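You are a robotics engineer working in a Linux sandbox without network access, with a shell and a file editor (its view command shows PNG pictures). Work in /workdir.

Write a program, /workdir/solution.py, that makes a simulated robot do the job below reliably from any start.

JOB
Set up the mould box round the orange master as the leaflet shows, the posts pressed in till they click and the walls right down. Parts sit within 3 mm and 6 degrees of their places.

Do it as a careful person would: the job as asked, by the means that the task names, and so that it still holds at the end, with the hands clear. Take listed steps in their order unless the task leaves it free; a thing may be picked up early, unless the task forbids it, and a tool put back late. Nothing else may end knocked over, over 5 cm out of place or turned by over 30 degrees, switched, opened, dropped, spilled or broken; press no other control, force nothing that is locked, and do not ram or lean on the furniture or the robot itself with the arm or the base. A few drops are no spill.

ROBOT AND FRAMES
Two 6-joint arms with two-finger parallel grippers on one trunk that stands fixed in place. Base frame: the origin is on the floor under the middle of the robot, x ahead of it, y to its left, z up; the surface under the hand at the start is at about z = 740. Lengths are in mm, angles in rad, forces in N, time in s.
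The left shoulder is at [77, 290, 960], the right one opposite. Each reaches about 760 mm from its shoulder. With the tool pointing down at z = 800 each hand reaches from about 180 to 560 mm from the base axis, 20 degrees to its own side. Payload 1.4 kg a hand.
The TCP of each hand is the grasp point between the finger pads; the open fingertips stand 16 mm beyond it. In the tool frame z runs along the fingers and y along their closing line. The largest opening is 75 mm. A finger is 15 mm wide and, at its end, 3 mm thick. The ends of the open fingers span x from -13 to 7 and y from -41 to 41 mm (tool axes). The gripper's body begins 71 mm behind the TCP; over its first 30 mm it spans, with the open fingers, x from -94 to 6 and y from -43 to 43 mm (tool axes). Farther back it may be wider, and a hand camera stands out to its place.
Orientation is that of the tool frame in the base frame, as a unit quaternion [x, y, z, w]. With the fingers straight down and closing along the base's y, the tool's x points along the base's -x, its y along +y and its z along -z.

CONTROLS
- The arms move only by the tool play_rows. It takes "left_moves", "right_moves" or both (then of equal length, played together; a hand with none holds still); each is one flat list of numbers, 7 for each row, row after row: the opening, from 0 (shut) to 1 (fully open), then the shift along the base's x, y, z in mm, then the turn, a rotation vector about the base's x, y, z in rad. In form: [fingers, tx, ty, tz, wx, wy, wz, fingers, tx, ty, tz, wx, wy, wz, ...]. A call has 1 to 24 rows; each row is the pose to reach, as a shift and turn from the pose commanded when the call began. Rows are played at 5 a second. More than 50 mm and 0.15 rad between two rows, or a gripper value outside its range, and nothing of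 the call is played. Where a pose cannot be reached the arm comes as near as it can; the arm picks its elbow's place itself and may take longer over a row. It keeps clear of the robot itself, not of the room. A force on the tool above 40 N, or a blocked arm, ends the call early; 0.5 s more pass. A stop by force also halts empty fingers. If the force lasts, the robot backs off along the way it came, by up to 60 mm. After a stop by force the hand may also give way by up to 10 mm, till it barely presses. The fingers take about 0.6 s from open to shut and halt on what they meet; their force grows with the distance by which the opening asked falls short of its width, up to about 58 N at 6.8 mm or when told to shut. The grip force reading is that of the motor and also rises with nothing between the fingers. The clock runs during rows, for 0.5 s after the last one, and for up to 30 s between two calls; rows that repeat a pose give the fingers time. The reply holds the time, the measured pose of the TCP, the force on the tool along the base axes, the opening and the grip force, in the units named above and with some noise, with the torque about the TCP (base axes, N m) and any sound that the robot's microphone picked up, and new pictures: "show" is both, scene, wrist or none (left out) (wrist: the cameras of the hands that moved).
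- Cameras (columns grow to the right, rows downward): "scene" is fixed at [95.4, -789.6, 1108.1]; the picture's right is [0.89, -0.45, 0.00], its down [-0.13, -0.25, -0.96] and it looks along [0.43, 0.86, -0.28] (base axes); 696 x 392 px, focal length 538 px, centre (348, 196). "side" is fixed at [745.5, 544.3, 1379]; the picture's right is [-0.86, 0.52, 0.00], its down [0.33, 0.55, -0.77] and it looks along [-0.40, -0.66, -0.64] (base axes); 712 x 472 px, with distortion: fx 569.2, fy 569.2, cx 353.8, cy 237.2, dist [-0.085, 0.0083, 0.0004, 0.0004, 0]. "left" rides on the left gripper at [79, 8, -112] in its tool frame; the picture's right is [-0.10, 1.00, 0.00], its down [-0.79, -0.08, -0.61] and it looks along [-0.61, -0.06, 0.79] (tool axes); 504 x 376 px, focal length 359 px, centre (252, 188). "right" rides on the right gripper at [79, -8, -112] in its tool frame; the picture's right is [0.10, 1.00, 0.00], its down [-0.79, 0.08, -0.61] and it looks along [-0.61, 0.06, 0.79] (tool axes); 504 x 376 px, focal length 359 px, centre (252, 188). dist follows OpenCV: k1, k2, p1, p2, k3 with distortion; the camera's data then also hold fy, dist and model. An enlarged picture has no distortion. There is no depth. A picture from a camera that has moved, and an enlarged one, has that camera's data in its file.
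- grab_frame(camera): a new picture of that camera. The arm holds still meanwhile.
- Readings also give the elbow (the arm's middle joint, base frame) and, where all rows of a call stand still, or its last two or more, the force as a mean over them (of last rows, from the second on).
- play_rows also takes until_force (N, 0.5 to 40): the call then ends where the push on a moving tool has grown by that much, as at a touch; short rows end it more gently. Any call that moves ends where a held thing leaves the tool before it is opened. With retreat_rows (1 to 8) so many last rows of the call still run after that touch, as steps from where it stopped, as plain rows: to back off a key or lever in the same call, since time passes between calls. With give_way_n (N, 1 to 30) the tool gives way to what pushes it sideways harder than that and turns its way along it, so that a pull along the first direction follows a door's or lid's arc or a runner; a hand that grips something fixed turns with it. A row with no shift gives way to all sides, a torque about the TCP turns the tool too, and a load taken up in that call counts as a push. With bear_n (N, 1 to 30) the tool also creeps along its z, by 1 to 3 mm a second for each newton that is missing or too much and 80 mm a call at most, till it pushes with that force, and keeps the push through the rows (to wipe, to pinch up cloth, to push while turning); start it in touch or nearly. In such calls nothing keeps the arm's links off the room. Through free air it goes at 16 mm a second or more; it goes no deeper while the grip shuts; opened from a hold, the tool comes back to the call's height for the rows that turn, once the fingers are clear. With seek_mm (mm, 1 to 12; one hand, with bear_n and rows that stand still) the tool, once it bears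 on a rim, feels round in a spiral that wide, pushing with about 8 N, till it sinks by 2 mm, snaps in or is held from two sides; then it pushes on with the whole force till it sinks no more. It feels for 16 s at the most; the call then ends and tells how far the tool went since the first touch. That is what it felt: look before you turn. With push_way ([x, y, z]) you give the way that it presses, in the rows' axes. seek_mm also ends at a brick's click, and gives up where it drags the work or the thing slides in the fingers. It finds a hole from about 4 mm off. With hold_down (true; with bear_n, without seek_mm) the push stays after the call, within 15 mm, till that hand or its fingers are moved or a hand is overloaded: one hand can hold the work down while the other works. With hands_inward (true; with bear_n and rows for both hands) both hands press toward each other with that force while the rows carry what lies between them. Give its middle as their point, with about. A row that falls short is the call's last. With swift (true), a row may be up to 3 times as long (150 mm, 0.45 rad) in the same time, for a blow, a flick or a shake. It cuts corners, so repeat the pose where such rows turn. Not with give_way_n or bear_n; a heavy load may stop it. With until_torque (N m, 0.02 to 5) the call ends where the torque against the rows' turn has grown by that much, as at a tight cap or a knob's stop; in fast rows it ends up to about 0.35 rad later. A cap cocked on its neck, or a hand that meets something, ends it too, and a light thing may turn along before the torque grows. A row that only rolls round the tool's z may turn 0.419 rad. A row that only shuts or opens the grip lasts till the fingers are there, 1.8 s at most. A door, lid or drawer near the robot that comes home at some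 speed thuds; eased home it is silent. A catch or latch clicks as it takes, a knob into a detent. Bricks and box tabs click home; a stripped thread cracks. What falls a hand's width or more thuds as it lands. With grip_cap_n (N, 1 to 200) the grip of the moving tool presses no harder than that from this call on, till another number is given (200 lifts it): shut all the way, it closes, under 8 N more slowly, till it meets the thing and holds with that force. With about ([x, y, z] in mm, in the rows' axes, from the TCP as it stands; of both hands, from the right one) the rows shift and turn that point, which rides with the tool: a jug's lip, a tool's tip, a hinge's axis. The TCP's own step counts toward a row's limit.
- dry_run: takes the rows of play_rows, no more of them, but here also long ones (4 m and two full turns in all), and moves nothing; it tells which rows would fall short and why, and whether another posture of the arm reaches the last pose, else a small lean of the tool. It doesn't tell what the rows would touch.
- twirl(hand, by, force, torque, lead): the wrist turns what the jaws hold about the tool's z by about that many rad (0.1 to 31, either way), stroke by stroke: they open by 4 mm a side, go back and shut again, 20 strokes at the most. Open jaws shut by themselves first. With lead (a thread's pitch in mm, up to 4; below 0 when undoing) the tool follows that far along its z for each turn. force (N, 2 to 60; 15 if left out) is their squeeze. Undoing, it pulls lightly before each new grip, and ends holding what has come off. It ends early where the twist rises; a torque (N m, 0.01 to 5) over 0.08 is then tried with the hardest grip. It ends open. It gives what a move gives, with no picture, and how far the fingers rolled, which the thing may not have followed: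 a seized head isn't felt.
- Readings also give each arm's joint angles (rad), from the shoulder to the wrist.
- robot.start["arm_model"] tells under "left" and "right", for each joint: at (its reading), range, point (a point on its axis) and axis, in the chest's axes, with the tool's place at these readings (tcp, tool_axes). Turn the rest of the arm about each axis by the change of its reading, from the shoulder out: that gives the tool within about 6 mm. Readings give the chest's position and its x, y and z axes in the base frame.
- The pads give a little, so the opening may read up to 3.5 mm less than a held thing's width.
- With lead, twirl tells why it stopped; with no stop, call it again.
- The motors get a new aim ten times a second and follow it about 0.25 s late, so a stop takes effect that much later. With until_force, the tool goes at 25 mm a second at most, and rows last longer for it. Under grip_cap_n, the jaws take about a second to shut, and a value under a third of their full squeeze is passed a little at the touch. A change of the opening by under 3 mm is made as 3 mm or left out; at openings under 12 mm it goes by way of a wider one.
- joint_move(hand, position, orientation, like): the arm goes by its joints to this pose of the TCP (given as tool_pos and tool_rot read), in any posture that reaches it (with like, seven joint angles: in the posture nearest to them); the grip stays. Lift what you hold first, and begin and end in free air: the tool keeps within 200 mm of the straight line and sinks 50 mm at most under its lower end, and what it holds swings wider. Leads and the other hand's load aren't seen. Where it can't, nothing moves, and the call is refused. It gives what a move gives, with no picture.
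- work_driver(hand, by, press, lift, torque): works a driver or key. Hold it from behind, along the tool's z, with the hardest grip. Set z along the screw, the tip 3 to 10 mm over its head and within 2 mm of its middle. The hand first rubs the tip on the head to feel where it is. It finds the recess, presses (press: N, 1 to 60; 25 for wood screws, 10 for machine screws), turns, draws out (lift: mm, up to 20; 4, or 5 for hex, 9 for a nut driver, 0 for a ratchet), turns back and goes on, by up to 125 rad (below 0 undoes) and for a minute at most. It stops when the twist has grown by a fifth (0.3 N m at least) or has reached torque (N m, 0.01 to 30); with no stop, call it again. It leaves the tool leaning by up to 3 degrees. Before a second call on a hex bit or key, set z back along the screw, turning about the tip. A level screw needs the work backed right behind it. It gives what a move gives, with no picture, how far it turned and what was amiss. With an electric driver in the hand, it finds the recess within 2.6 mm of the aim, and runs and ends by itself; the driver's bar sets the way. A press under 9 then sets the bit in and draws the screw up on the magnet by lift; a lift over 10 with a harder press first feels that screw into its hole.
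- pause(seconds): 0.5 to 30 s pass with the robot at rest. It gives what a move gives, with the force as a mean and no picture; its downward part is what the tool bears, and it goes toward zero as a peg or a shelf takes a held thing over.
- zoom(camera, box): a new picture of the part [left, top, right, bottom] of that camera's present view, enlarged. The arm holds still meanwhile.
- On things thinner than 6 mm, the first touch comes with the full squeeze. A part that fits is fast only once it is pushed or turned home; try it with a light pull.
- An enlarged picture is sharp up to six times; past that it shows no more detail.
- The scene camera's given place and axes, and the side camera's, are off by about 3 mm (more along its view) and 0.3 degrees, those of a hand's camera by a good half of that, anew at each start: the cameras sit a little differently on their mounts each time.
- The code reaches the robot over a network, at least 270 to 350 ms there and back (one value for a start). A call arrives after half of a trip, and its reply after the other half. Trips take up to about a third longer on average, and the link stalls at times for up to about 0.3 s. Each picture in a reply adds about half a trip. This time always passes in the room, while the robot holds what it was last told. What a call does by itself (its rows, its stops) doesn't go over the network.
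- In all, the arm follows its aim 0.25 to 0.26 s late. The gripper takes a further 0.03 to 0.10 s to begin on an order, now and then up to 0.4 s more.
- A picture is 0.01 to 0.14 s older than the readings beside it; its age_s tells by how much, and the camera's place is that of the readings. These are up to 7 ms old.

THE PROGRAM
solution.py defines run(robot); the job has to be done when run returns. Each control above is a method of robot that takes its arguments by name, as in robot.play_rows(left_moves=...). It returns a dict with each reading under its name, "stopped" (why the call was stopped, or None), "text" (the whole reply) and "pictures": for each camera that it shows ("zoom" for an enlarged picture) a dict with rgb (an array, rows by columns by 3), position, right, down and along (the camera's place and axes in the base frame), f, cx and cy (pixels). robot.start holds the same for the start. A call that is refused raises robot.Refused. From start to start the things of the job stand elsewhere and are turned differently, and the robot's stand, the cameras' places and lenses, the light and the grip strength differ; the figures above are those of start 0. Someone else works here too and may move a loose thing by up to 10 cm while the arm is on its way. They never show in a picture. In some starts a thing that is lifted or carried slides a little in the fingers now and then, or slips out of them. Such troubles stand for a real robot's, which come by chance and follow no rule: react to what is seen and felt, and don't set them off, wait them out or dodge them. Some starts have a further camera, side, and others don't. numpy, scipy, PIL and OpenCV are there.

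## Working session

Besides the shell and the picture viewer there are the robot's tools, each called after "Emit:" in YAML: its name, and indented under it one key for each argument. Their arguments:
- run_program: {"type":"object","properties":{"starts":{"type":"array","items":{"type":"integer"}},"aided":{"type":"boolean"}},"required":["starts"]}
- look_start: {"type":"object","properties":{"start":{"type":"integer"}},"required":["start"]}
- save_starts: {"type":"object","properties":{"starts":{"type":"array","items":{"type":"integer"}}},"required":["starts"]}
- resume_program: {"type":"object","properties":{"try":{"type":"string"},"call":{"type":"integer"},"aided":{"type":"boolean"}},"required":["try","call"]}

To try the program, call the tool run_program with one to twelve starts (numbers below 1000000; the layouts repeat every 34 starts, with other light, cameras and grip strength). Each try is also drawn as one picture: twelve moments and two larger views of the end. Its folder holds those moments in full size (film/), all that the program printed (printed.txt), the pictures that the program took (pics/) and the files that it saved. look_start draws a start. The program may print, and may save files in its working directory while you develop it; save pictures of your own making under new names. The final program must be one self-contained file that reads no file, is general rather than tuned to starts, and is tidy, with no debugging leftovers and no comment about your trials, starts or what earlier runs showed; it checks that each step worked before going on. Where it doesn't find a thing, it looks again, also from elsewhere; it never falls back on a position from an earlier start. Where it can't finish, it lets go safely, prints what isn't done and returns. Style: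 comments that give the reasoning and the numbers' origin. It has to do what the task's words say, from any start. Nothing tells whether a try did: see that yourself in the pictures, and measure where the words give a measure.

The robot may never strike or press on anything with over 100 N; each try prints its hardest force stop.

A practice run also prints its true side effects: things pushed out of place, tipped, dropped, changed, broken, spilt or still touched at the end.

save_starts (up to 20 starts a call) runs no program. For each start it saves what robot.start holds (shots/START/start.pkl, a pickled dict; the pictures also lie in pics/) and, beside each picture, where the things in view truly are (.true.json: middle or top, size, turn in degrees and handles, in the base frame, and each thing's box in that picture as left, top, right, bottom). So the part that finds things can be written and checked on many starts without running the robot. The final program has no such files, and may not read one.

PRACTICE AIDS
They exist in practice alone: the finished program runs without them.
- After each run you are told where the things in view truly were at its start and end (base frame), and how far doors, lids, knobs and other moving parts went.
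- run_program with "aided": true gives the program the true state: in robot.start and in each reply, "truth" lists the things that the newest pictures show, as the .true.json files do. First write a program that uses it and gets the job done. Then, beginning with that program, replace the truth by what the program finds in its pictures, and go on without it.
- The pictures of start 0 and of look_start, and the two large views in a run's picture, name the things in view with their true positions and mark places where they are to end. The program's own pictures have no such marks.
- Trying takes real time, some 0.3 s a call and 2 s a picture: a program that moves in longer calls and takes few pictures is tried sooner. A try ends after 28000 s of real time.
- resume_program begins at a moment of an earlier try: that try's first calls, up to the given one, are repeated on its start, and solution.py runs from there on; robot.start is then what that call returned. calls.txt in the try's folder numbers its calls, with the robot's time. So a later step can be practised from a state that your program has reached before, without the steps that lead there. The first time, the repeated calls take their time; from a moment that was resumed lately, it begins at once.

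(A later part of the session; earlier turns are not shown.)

```bash
cd /workdir; ls; cat build.sh exp9.py; wc -l src/*
```

```text
__pycache__
build.sh
cal0.pkl
cals.pkl
data.py
dev.py
ed.py
exp1.py
exp2.py
exp3.py
exp4.py
exp5.py
exp6.py
exp7.py
exp8.py
exp9.py
exp_base.py
feas.py
feas2.py
h_job_v1.py
m1.py
m2.py
m3.py
m4.py
m5.py
m6.py
m7.py
m8.py
maps.py
mont.py
nl.py
ov.py
pics
plate_par.pkl
plate_sg.pkl
q.py
runs
search.pkl
shots
sight.pkl
solution.py
src
src_v2
src_v3
st.py
start0
t1.py
t10.py
t11.py
t12.py
t13.py
t14.py
t15.py
t16.py
t17.py
t18.py
t19.py
t2.py
t20.py
t21.py
t22.py
t23.py
t24.py
t25.py
t26.py
t27.py
t3.py
t4.py
t5.py
t6.py
t7.py
t8.py
t9.py
truth.py
#!/bin/sh
# build.sh [extra files...]: development build with the logging wrapper
cd /workdir && cat src/[a-z]_*.py "$@" src/dev_log.py > solution.py && python3 -m py_compile solution.py
WALL_LIMIT = 2200
MISHAPS = 6
   176 src/a_kin.py
   335 src/b_vision.py
   319 src/c_parts.py
   159 src/d_find.py
    53 src/dev_log.py
   257 src/e_plan.py
   268 src/f_arm.py
   392 src/g_scene.py
   466 src/h_job.py
  2425 total
```

```bash
cd /workdir; cat src/a_kin.py src/b_vision.py
```

```text
from contextlib import suppress
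from functools import lru_cache
from itertools import islice, product

import numpy as np
import cv2
from scipy.linalg import block_diag
from scipy.optimize import least_squares
from scipy.spatial import ConvexHull
from scipy.spatial.transform import Rotation

UP = np.array([0.0, 0.0, 1.0])
DEG = np.pi / 180


# ---------------------------------------------------------------- poses (4 x 4, mm)

def pose(R=None, p=(0, 0, 0)):
    T = np.eye(4)
    if R is not None:
        T[:3, :3] = R
    T[:3, 3] = p
    return T


def inv(T):
    R = T[:3, :3].T
    return pose(R, -R @ T[:3, 3])


def rot(v):
    return cv2.Rodrigues(np.asarray(v, float))[0]


def rotvec(R):
    return Rotation.from_matrix(R).as_rotvec()


def rot_z(a):
    return rot([0, 0, a])


def apply(T, pts):
    return np.asarray(pts, float) @ T[:3, :3].T + T[:3, 3]


def shifted(T, d):
    return pose(T[:3, :3], T[:3, 3] + d)


def unit(v):
    v = np.asarray(v, float)
    return v / np.maximum(np.linalg.norm(v, axis=-1, keepdims=True), 1e-12)


def turn_between(a, b):
    """The least turn that takes one direction to another."""
    return unit(np.cross(a, b) + 1e-9) * np.arccos(np.clip(a @ b, -1, 1))


def wrap(a, period=2 * np.pi):
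    return (a + period / 2) % period - period / 2


def gap(A, B):
    """Shift and turn (base axes) that take pose A to pose B."""
    return B[:3, 3] - A[:3, 3], rotvec(B[:3, :3] @ A[:3, :3].T)


def nudged(T, shift, turn):
    return pose(rot(turn) @ T[:3, :3], T[:3, 3] + shift)


def between(A, B, s):
    shift, turn = gap(A, B)
    return nudged(A, s * shift, s * turn)


# ---------------------------------------------------------------- kinematics

class Kinematics:
    """Closed-form model of one arm: a swivel, three parallel pitch joints, wrist yaw and roll.

    The link lengths are those of robot.start["arm_model"], turned back to the straight posture.
    """
    SHOULDER_OUT, UPPER, FORE, WRIST = 20.0, 264.0, (245.0, 60.0), 74.0
    TCP = np.array([44.0, 0.0, 166.3])      # from the crossing of the last two axes, tool axes
    LEAST_BEND = 0.4                        # a straighter elbow adds 10 mm of reach and steers badly
    USED = [0, 1, 3, 4, 5, 6]               # the third of the seven readings is no joint
    HOME = np.array([0, 0.3, 1.56, 1.27, 1.57, 0])      # the hand straight down, ahead of its shoulder

    def __init__(self, start, side, gains=np.zeros(6)):
        model = start["arm_model"][side]
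        self.sign = float(np.sign(model["axis"][0][2]))
        self.origin = self.shoulder = np.array([*model["point"][0][:2], model["point"][1][2]]) + np.round(start["chest position"])
        self.low, self.high = np.array(model["range"])[self.USED].T
        # The true joint angles less their readings: in the home posture, and for each rad away from it.
        self.offsets, self.gains = np.zeros(6), gains
        self.home = self.forward(self.HOME)[:3, 3]

    def errors(self, q):
        return self.offsets + self.gains * (q - self.HOME)

    def set_offsets(self, offsets):
        """Measured on the robot: whatever the offsets, the TCP's place reads true in the home posture."""
        self.offsets, self.origin = offsets, self.shoulder
        self.origin = self.shoulder + self.home - self.forward(self.HOME)[:3, 3]

    def chain(self, q):
        """For joint angles (n, 6): tool poses (n, 4, 4), and a point and the direction of each axis."""
        q = np.atleast_2d(q + self.errors(q))
        n = len(q)
        az = self.sign * q[:, 0]
        out = np.stack([np.cos(az), np.sin(az), np.zeros(n)], 1)
        side = np.cross(UP, out)

        def pitched(a):
            c, s = np.cos(a)[:, None], np.sin(a)[:, None]
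            return c * out - s * UP, s * out + c * UP

        shoulder = self.origin + self.SHOULDER_OUT * out
        elbow = shoulder + self.UPPER * pitched(q[:, 1])[1]
        ahead, above = pitched(q[:, 1] + q[:, 2] - np.pi / 2)
        wrist = elbow + self.FORE[0] * ahead + self.FORE[1] * above
        ahead, above = pitched(q[:, 1] + q[:, 2] + q[:, 3] - np.pi / 2)
        cross = wrist + self.WRIST * ahead
        yaw = (-self.sign * (q[:, 4] - np.pi / 2))[:, None]
        z = np.cos(yaw) * ahead + np.sin(yaw) * side
        y0 = np.cross(above, z)
        roll = (self.sign * q[:, 5])[:, None]
        x = -np.cos(roll) * above + np.sin(roll) * y0
        T = np.tile(np.eye(4), (n, 1, 1))
        T[:, :3, :3] = np.stack([x, np.cross(z, x), z], 2)
        T[:, :3, 3] = cross + T[:, :3, :3] @ self.TCP
        points = np.stack([np.tile(self.origin, (n, 1)), shoulder, elbow, wrist, cross, cross], 1)
        axes = np.stack([np.tile(self.sign * UP, (n, 1)), side, side, side, -self.sign * above, self.sign * z], 1)
        return T, points, axes

    def forward(self, q):
        return self.chain(q)[0][0]

    def jacobian(self, q, point):
        """Shift (mm) and turn of a point that rides with the tool, per rad of each joint: (6, 6)."""
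        _, points, axes = self.chain(q)
        return np.hstack([np.cross(axes[0], point - points[0]), axes[0]]).T

    def inverse(self, T):
        """Joint angles (n, 6), elbow up, and the least distance (rad) to a limit: below 0 if out of reach.

        For a pose out of reach the angles are those of a near pose within the limits.
        """
        T = np.asarray(T).reshape(-1, 4, 4)
        R = T[:, :3, :3]
        w = T[:, :3, 3] - R @ self.TCP - self.origin
        az = np.arctan2(w[:, 1], w[:, 0])
        out = np.stack([np.cos(az), np.sin(az), np.zeros(len(T))], 1)
        side = np.cross(UP, out)
        x, z = R[:, :, 0], R[:, :, 2]
        yaw = np.arcsin(np.clip((z * side).sum(1), -1, 1))
        pitch = wrap(np.arctan2(-z[:, 2], (z * out).sum(1)) - 0.8) + 0.8
        above = np.sin(pitch)[:, None] * out + np.cos(pitch)[:, None] * UP
        roll = np.arctan2((x * np.cross(above, z)).sum(1), -(x * above).sum(1))
        r = np.hypot(w[:, 0], w[:, 1]) - self.SHOULDER_OUT - self.WRIST * np.cos(pitch)
        h = w[:, 2] + self.WRIST * np.sin(pitch)
        fore, kink = np.hypot(*self.FORE), np.arctan2(self.FORE[0], self.FORE[1])
        c = (r * r + h * h - self.UPPER ** 2 - fore ** 2) / (2 * self.UPPER * fore)
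        least = self.LEAST_BEND + self.errors(self.LEAST_BEND - kink + np.pi / 2)[2]
        spare = np.where(c < 1, np.arccos(np.clip(c, -1, 1)), 1 - c) - least
        bend = np.maximum(spare, 0) + least
        q2 = np.arctan2(r, h) - np.arctan2(fore * np.sin(bend), self.UPPER + fore * np.cos(bend))
        q3 = bend - kink + np.pi / 2
        q = np.stack([self.sign * az, q2, q3, pitch - q2 - q3 + np.pi / 2,
                      np.pi / 2 - self.sign * yaw, self.sign * roll], 1)
        q -= self.errors(q) / (1 + self.gains)
        margin = np.minimum(np.minimum(q - self.low, self.high - q).min(1), spare)
        return np.clip(q, self.low, self.high), margin


# ---------------------------------------------------------------- shapes

def box_corners(x, y, z):
    return np.array([[a, b, c] for a in x for b in y for c in z], float)


def ring(radius, z, n=20):
    a = np.arange(n) * 2 * np.pi / n
    return np.stack([radius * np.cos(a), radius * np.sin(a), np.full(n, float(z))], 1)


def rectangle(hx, hy, z, at=(0, 0)):
    return np.array([[-hx, -hy, z], [hx, -hy, z], [hx, hy, z], [-hx, hy, z]], float) + [*at, 0]


class Shape:
    """Convex solids, which hide and collide, and points on the edges that show in a picture."""

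    def __init__(self):
        self.solids, self.corners, self.flanks = [], [], []
        self.points, self.tangents, self.weights = np.zeros((0, 3)), np.zeros((0, 3)), np.zeros(0)

    def solid(self, corners):
        corners = np.asarray(corners, float)
        self.solids.append(np.unique(ConvexHull(corners).equations.round(5), axis=0))
        self.corners.append(corners)
        return self

    def add(self, points, tangents, weight):
        self.points = np.vstack([self.points, points])
        self.tangents = np.vstack([self.tangents, np.broadcast_to(tangents, np.shape(points))])
        self.weights = np.r_[self.weights, np.full(len(points), float(weight))]

    def line(self, a, b, step, trim=0.0, weight=1.0):
        a, b = np.array(a, float), np.array(b, float)
        t = unit(b - a)
        a, b = a + trim * t, b - trim * t
        n = max(1, int(round(np.linalg.norm(b - a) / step)))
        self.add(a + ((np.arange(n) + 0.5) / n)[:, None] * (b - a), t, weight)

    def loop(self, corners, step, trim=0.0, weight=1.0):
        for a, b in zip(corners, np.roll(corners, -1, 0)):
            self.line(a, b, step, trim, weight)

    def circle(self, radius, z, n, weight=1.0):
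        points = ring(radius, z, n)
        self.add(points, unit(np.cross(UP, points)), weight)

    def flank(self, r0, z0, r1, z1, n, weight=1.0):
        """A cone about the z axis: its outline depends on where it is seen from."""
        self.flanks.append((r0, z0, r1, z1, n, weight))

    def join(self, other, T):
        """Takes in another shape at pose T; a round one has to stand on the z axis."""
        for corners, planes in zip(other.corners, other.solids):
            self.corners.append(apply(T, corners))
            self.solids.append(planes @ inv(T))
        self.points, self.weights = np.vstack([self.points, apply(T, other.points)]), np.r_[self.weights, other.weights]
        self.tangents = np.vstack([self.tangents, other.tangents @ T[:3, :3].T])
        self.flanks += [(r0, z0 + T[2, 3], r1, z1 + T[2, 3], n, weight) for r0, z0, r1, z1, n, weight in other.flanks]

    def edges(self, eye):
        """Edge points, their directions and weights for an eye given in the shape's axes."""
        points, tangents, weights = [self.points], [self.tangents], [self.weights]
        for r0, z0, r1, z1, n, weight in self.flanks:
            c = (r0 + (r1 - r0) * (eye[2] - z0) / (z1 - z0)) / max(np.hypot(*eye[:2]), 1e-6)
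            if abs(c) < 0.97:
                for a in np.arctan2(eye[1], eye[0]) + np.array([-1, 1]) * np.arccos(c):
                    p0, p1 = (np.array([r * np.cos(a), r * np.sin(a), z]) for r, z in ((r0, z0), (r1, z1)))
                    points.append(p0 + ((np.arange(n) + 0.5) / n)[:, None] * (p1 - p0))
                    tangents.append(np.tile(unit(p1 - p0), (n, 1)))
                    weights.append(np.full(n, weight))
        return np.vstack(points), np.vstack(tangents), np.concatenate(weights)

    def hides(self, eye, points, grow):
        """Which of the points (shape's axes) lie behind or in the solids grown by `grow` mm."""
        hidden = np.zeros(len(points), bool)
        rays = points - eye
        for planes in self.solids:
            outside = planes[:, :3] @ eye + planes[:, 3] - grow
            rate = rays @ planes[:, :3].T
            t = -outside / np.where(np.abs(rate) < 1e-9, 1e-9, rate)
            enter = np.where(rate < 0, t, 0).max(1)
            hidden |= np.maximum(enter, 0) < np.minimum(np.where(rate >= 0, t, 1).min(1), 1)
        return hidden

    def distance(self, points):
        """Distance of the points (shape's axes) from the solids; never too large, below 0 inside."""
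        return np.min([(points @ p[:, :3].T + p[:, 3]).max(-1) for p in self.solids], 0)


# ---------------------------------------------------------------- pictures

class View:
    """A picture without distortion, with the pose of its camera (x right, y down, z along)."""

    def __init__(self, picture):
        self.f, self.centre = picture["f"], np.array([picture["cx"], picture["cy"]]) - 0.5
        rgb = np.ascontiguousarray(picture["rgb"])
        if picture.get("dist") is not None:
            K = np.array([[self.f, 0, self.centre[0]], [0, picture.get("fy", self.f), self.centre[1]], [0, 0, 1]])
            square = K.copy()
            square[1, 1] = self.f
            rgb = cv2.undistort(rgb, K, np.array(picture["dist"], float), None, square)
        self.rgb = rgb
        self.size = np.array(rgb.shape[1::-1])
        u, _, vt = np.linalg.svd(np.stack([picture["right"], picture["down"], picture["along"]], 1))
        self.pose = pose(u @ vt, picture["position"])
        self.blurred, self.maps, self.covers = {}, {}, []

    def smooth(self, sigma):
        if sigma not in self.blurred:
            # The root evens out the contrast of edges on dark and on bright things.
            level = np.sqrt(self.rgb.astype(np.float32) + 8) * 20
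            self.blurred[sigma] = cv2.GaussianBlur(level, (0, 0), sigma)
        return self.blurred[sigma]

    def tints(self):
        """Logs of red over green, blue over green and brightness, each less the wooden table's."""
        if "tints" not in self.maps:
            level = np.log(cv2.GaussianBlur(self.rgb.astype(np.float32), (0, 0), 1.0) + 4)
            tints = np.dstack([level[..., 0] - level[..., 1], level[..., 2] - level[..., 1], level.mean(2)])
            wood = ((tints > [-0.05, -0.7, 4.6]) & (tints < [0.4, -0.11, 6])).all(2)
            self.maps["tints"] = tints - np.median(tints[wood] if wood.any() else tints.reshape(-1, 3), 0)
        return self.maps["tints"]

    def clear(self):
        """1 where a pixel isn't hidden by the camera's own hand, else 0."""
        if "clear" not in self.maps:
            mask = np.ones(self.size[::-1], np.float32)
            for shape, place, _ in self.covers:
                for corners in shape.corners:
                    pixels = np.clip(self.project(apply(place, corners)), -9000, 9000)
                    cv2.fillConvexPoly(mask, cv2.convexHull(pixels.astype(np.int32)), 0)
            self.maps["clear"] = cv2.erode(mask, np.ones((5, 5)))
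        return self.maps["clear"]

    def edge_map(self, blur):
        """For 8 directions of an edge's normal: how near (0 to 1) each pixel is to a clear edge, on a scale of `blur` px."""
        if blur not in self.maps:
            level = self.smooth(1.0)
            gx, gy = (cv2.Sobel(level, -1, *order, ksize=1, scale=0.5) for order in ((1, 0), (0, 1)))
            xx, yy, xy = (gx * gx).sum(2), (gy * gy).sum(2), (gx * gy).sum(2)
            angle, slope = 0.5 * np.arctan2(2 * xy, xx - yy), np.sqrt((xx + yy + np.hypot(xx - yy, 2 * xy)) / 2)
            here, across = np.dstack(np.meshgrid(*map(np.arange, self.size))), np.dstack([np.cos(angle), np.sin(angle)])
            crest = (slope >= sample(slope, here + across)) & (slope >= sample(slope, here - across))
            strength = crest * slope ** 2 / (slope ** 2 + 5.0 ** 2)
            layers = [(strength * np.exp(-0.5 * (wrap(angle - k * np.pi / 8, np.pi) / 0.28) ** 2)).astype(np.float32) for k in range(8)]
            fall = np.exp(-0.5 * (np.arange(-2 * blur, 2 * blur + 1) / blur) ** 2)
            for axis in (1, 2):
                layers = np.max([w * np.roll(layers, k - 2 * blur, axis) for k, w in enumerate(fall.astype(np.float32))], 0)
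            self.maps[blur] = layers
        return self.maps[blur]

    def move(self, correction):
        self.pose = correction @ self.pose
        self.covers = [(shape, correction @ T, margin) for shape, T, margin in self.covers]

    def pixels(self, points):
        """Pixels of points given in the camera's axes."""
        return self.centre + self.f * points[..., :2] / np.maximum(points[..., 2:], 1.0)

    def project(self, points):
        return self.pixels(apply(inv(self.pose), points))

    def inside(self, pixels, border=0):
        return ((pixels >= border) & (pixels <= self.size - 1 - border)).all(-1)

    def on_level(self, pixels, z):
        """Where the rays through these pixels meet the height z."""
        rays = np.c_[(np.atleast_2d(pixels) - self.centre) / self.f, np.ones(len(np.atleast_2d(pixels)))] @ self.pose[:3, :3].T
        return self.pose[:3, 3] + rays * ((z - self.pose[2, 3]) / np.minimum(rays[:, 2], -1e-3))[:, None]


def sample(image, pixels):
    """Bilinear values of an image at pixels (..., 2)."""
    flat = pixels.reshape(-1, 2).astype(np.float32)
    padded = np.zeros((-(-max(len(flat), 1) // 1024) * 1024, 2), np.float32)
    padded[:len(flat)] = flat
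    values = cv2.remap(image, padded.reshape(-1, 1024, 2), None, cv2.INTER_LINEAR, borderMode=cv2.BORDER_REPLICATE)
    return values.reshape(len(padded), -1)[:len(flat)].reshape(pixels.shape[:-1] + image.shape[2:])


def visible_edges(view, shape, T, covers=()):
    """Edge points and directions (shape's axes) and weights that the view shows of a shape at pose T.

    `covers` lists (shape, pose, margin) of what may stand in the way.
    """
    eye = apply(inv(T), view.pose[:3, 3])
    points, tangents, weights = shape.edges(eye)
    world = apply(T, points)
    local = apply(inv(view.pose), world)
    keep = view.inside(view.pixels(local), 3) & (local[:, 2] > 20)
    keep &= np.abs((unit(points - eye) * tangents).sum(1)) < 0.985
    keep[keep] = ~shape.hides(eye, points[keep], -0.12)
    for other, place, margin in covers:
        back = inv(place)
        keep[keep] = ~other.hides(apply(back, view.pose[:3, 3]), apply(back, world[keep]), margin)
    return points[keep], tangents[keep], weights[keep]


def outline(view, T, points, tangents):
    """Camera-frame points, pixels and picture normals of edge points of a shape at pose T."""
    M = inv(view.pose) @ T
    local = apply(M, points)
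    pixels = view.pixels(local)
    along = unit(view.pixels(local + 0.1 * tangents @ M[:3, :3].T) - pixels)
    return local, pixels, along[:, ::-1] * [1, -1]


def edge_candidates(view, pixels, normals, reach, sigma):
    """The colour steps within `reach` px along each normal: offsets and strengths (0 to 1), (n, 4) each."""
    step = 0.5 * max(1.0, sigma)
    n = int(np.ceil(reach / step)) + 2
    across = np.arange(-n, n + 1) * step
    along = normals[:, ::-1] * [1, -1]
    grid = pixels[:, None, None] + across[None, :, None, None] * normals[:, None, None]
    grid = grid + (np.array([-1.5, 0, 1.5]) * max(1.0, sigma))[None, None, :, None] * along[:, None, None]
    colour = sample(view.smooth(sigma), grid)
    profile = colour.mean(2)
    slope = np.linalg.norm(profile[:, 2:] - profile[:, :-2], axis=2) / (2 * step)
    sideways = np.linalg.norm(colour[:, 2:-2, 2] - colour[:, 2:-2, 0], axis=2) / (3 * max(1.0, sigma))
    a, b, c = slope[:, :-2], slope[:, 1:-1], slope[:, 2:]
    # A step of 14 levels counts half; steps that run across the model's edge count nothing.
    height = np.maximum(b - 1.5 * sideways, 0) * np.hypot(sigma, 0.8) * 2.5
    strength = np.where((b >= a) & (b > c), height ** 2 / (height ** 2 + 14.0 ** 2), 0)
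    strength *= view.inside(grid[:, 2:-2, 1], 1)
    offset = across[2:-2] + step * 0.5 * (a - c) / np.minimum(a - 2 * b + c, -1e-6)
    best = np.argsort(-strength - 1e-4 * height, 1)[:, :4]
    strength = np.take_along_axis(strength, best, 1)
    return np.where(strength > 0, np.take_along_axis(offset, best, 1), 0), strength


def soft_match(offsets, strengths, predicted, width):
    """For each edge point the offset that the candidates agree on, and how well they support it."""
    weight = strengths * np.exp(-0.5 * ((offsets - predicted[:, None]) / width) ** 2)
    sharp = weight ** 2
    return (sharp * offsets).sum(1) / (sharp.sum(1) + 1e-30), weight.max(1)


def twist_rows(view, local, normals, pivot):
    """How far (px) each edge point moves along its normal per shift and turn (base axes) about `pivot`."""
    R = view.pose[:3, :3]
    push = np.c_[normals, -(normals * local[:, :2]).sum(1) / local[:, 2]] * (view.f / local[:, 2:]) @ R.T
    return np.c_[push, np.cross(apply(view.pose, local) - pivot, push)]


def shown(view, shape, T, covers):
    """The share of the edges that face the camera which lie in the picture and behind nothing."""
    eye = apply(inv(T), view.pose[:3, 3])
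    points, _, weights = shape.edges(eye)
    return visible_edges(view, shape, T, [*view.covers, *covers])[2].sum() / weights[~shape.hides(eye, points, -0.12)].sum()


def doubt(pivot, spread, axes=np.eye(3)):
    """How far off something may be: shifts (mm) along `axes`, then turns (degrees) about them through the pivot."""
    frame = np.kron(np.eye(2), axes)
    return pivot, frame @ np.diag((np.array(spread) * [1, 1, 1, DEG, DEG, DEG]) ** -2.0) @ frame.T


def fit_together(sights, doubts, reach):
    """Lays the edges of shapes on those of pictures, which are first sought within `reach` mm.

    A sight is (view, shape, pose, covers, the indices of the doubts that move the shape in that view).
    Gives a correction (4 x 4, base frame) for each doubt, and for each sight the share of its edges that were met.
    """
    def corrections():
        return [pose(rot(twist[3:]), pivot + twist[:3]) @ pose(None, -pivot) for (pivot, _), twist in zip(doubts, twists)]

    twists, prior = np.zeros((len(doubts), 6)), block_diag(*[information for _, information in doubts])
    scales = np.array([view.f / np.linalg.norm(apply(T, shape.points.mean(0)) - view.pose[:3, 3]) for view, shape, T, _, _ in sights])
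    finest = np.maximum(2.0, 0.6 * scales)
    widest = np.maximum(reach * scales, finest)
    for spans in [*np.geomspace(widest, finest, 2 + int(2 * np.log(widest / finest).max())), finest]:
        terms, supports = {}, np.zeros(len(sights))
        for i, (view, shape, T, covers, indices) in enumerate(sights):
            for k in indices:
                T = corrections()[k] @ T
            points, tangents, weights = visible_edges(view, shape, T, [*view.covers, *covers])
            if len(points) >= 12:
                local, pixels, normals = outline(view, T, points, tangents)
                rows = np.hstack([twist_rows(view, local, normals, pivot + twists[k, :3]) * (k in indices) for k, (pivot, _) in enumerate(doubts)])
                terms[i] = rows, weights, edge_candidates(view, pixels, normals, spans[i], max(0.7, round(min(spans[i] / 6, 3) * 2) / 2))
        step = np.zeros(twists.size)
        for narrowing in np.geomspace(0.6, 0.28, 4):
            information, pull = prior.copy(), -prior @ twists.ravel()
            for i, (rows, weights, candidates) in terms.items():
                found, agreed = soft_match(*candidates, rows @ step, narrowing * spans[i])
                # Neighbouring points err alike, so an outline is worth about 40 separate ones at most.
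                trust = weights * agreed / (narrowing * spans[i]) ** 2 / max(1, weights.sum() / 40)
                information += rows.T @ (rows * trust[:, None])
                pull += rows.T @ (trust * found)
                supports[i] = (weights * agreed).sum() / weights.sum()
            step = np.linalg.solve(information, pull)
        twists += step.reshape(-1, 6)
    return corrections(), supports


def fit(seen, shape, T, spread, reach, axes=np.eye(3)):
    """The pose near T at which a shape fits the pictures in `seen`, a list of (view, covers); and how well, in the mean."""
    sights = [(view, shape, T, covers, [0]) for view, covers in seen]
    corrections, supports = fit_together(sights, [doubt(apply(T, shape.points.mean(0)), spread, axes)], reach)
    return corrections[0] @ T, supports.mean()


def best_fit(seen, shape, T, others, spread, reach, axes=np.eye(3)):
    """Fits from T and from other poses that the thing may have jumped to, which have to fit clearly better."""
    def merit(found):
        return found[1] - 0.05 * min(np.linalg.norm(apply(found[0], shape.points) - apply(T, shape.points), axis=1).mean() / 6, 1)
    return max((fit(seen, shape, start, spread, r, axes) for start, r in [(T, reach), (T, reach / 2), *product(others, [2.5])]), key=merit)


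def sweep(view, shape, poses, shifts, covers=(), most=4):
    """Tries each pose at many shifts, 2 mm apart, in a wide picture; gives those where most edges meet the picture's."""
    found = []
    for T in poses:
        points, tangents, weights = visible_edges(view, shape, T, [*view.covers, *covers])
        if len(points) >= 12:
            some = np.searchsorted(np.cumsum(weights), (np.arange(150) + 0.5) / 150 * weights.sum())
            local, _, normals = outline(view, T, points[some], tangents[some])
            pixels = view.pixels(local + (shifts @ view.pose[:3, :3])[:, None])
            layer = np.round(np.arctan2(normals[:, 1], normals[:, 0]) / (np.pi / 8)) % 8
            edges = view.edge_map(int(np.clip(round(view.f / np.median(local[:, 2])), 1, 4))).reshape(-1, view.size[0])
            scores = (sample(edges, pixels + layer[:, None] * [0, view.size[1]]) * view.inside(pixels, 1)).mean(1)
            for _ in range(2):
                found.append((scores.max(), shifted(T, shifts[scores.argmax()])))
                scores[np.linalg.norm(shifts - shifts[scores.argmax()], axis=1) < 4.5] = 0
    return [T for _, T in sorted(found, key=lambda entry: -entry[0])[:most]]


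def lattice(x, y, z):
    """Points 2 mm apart in a box of these half sizes."""
    return np.array(list(product(*(np.arange(-(half // 2) * 2, half + 0.1, 2.0) for half in (x, y, z)))))
```

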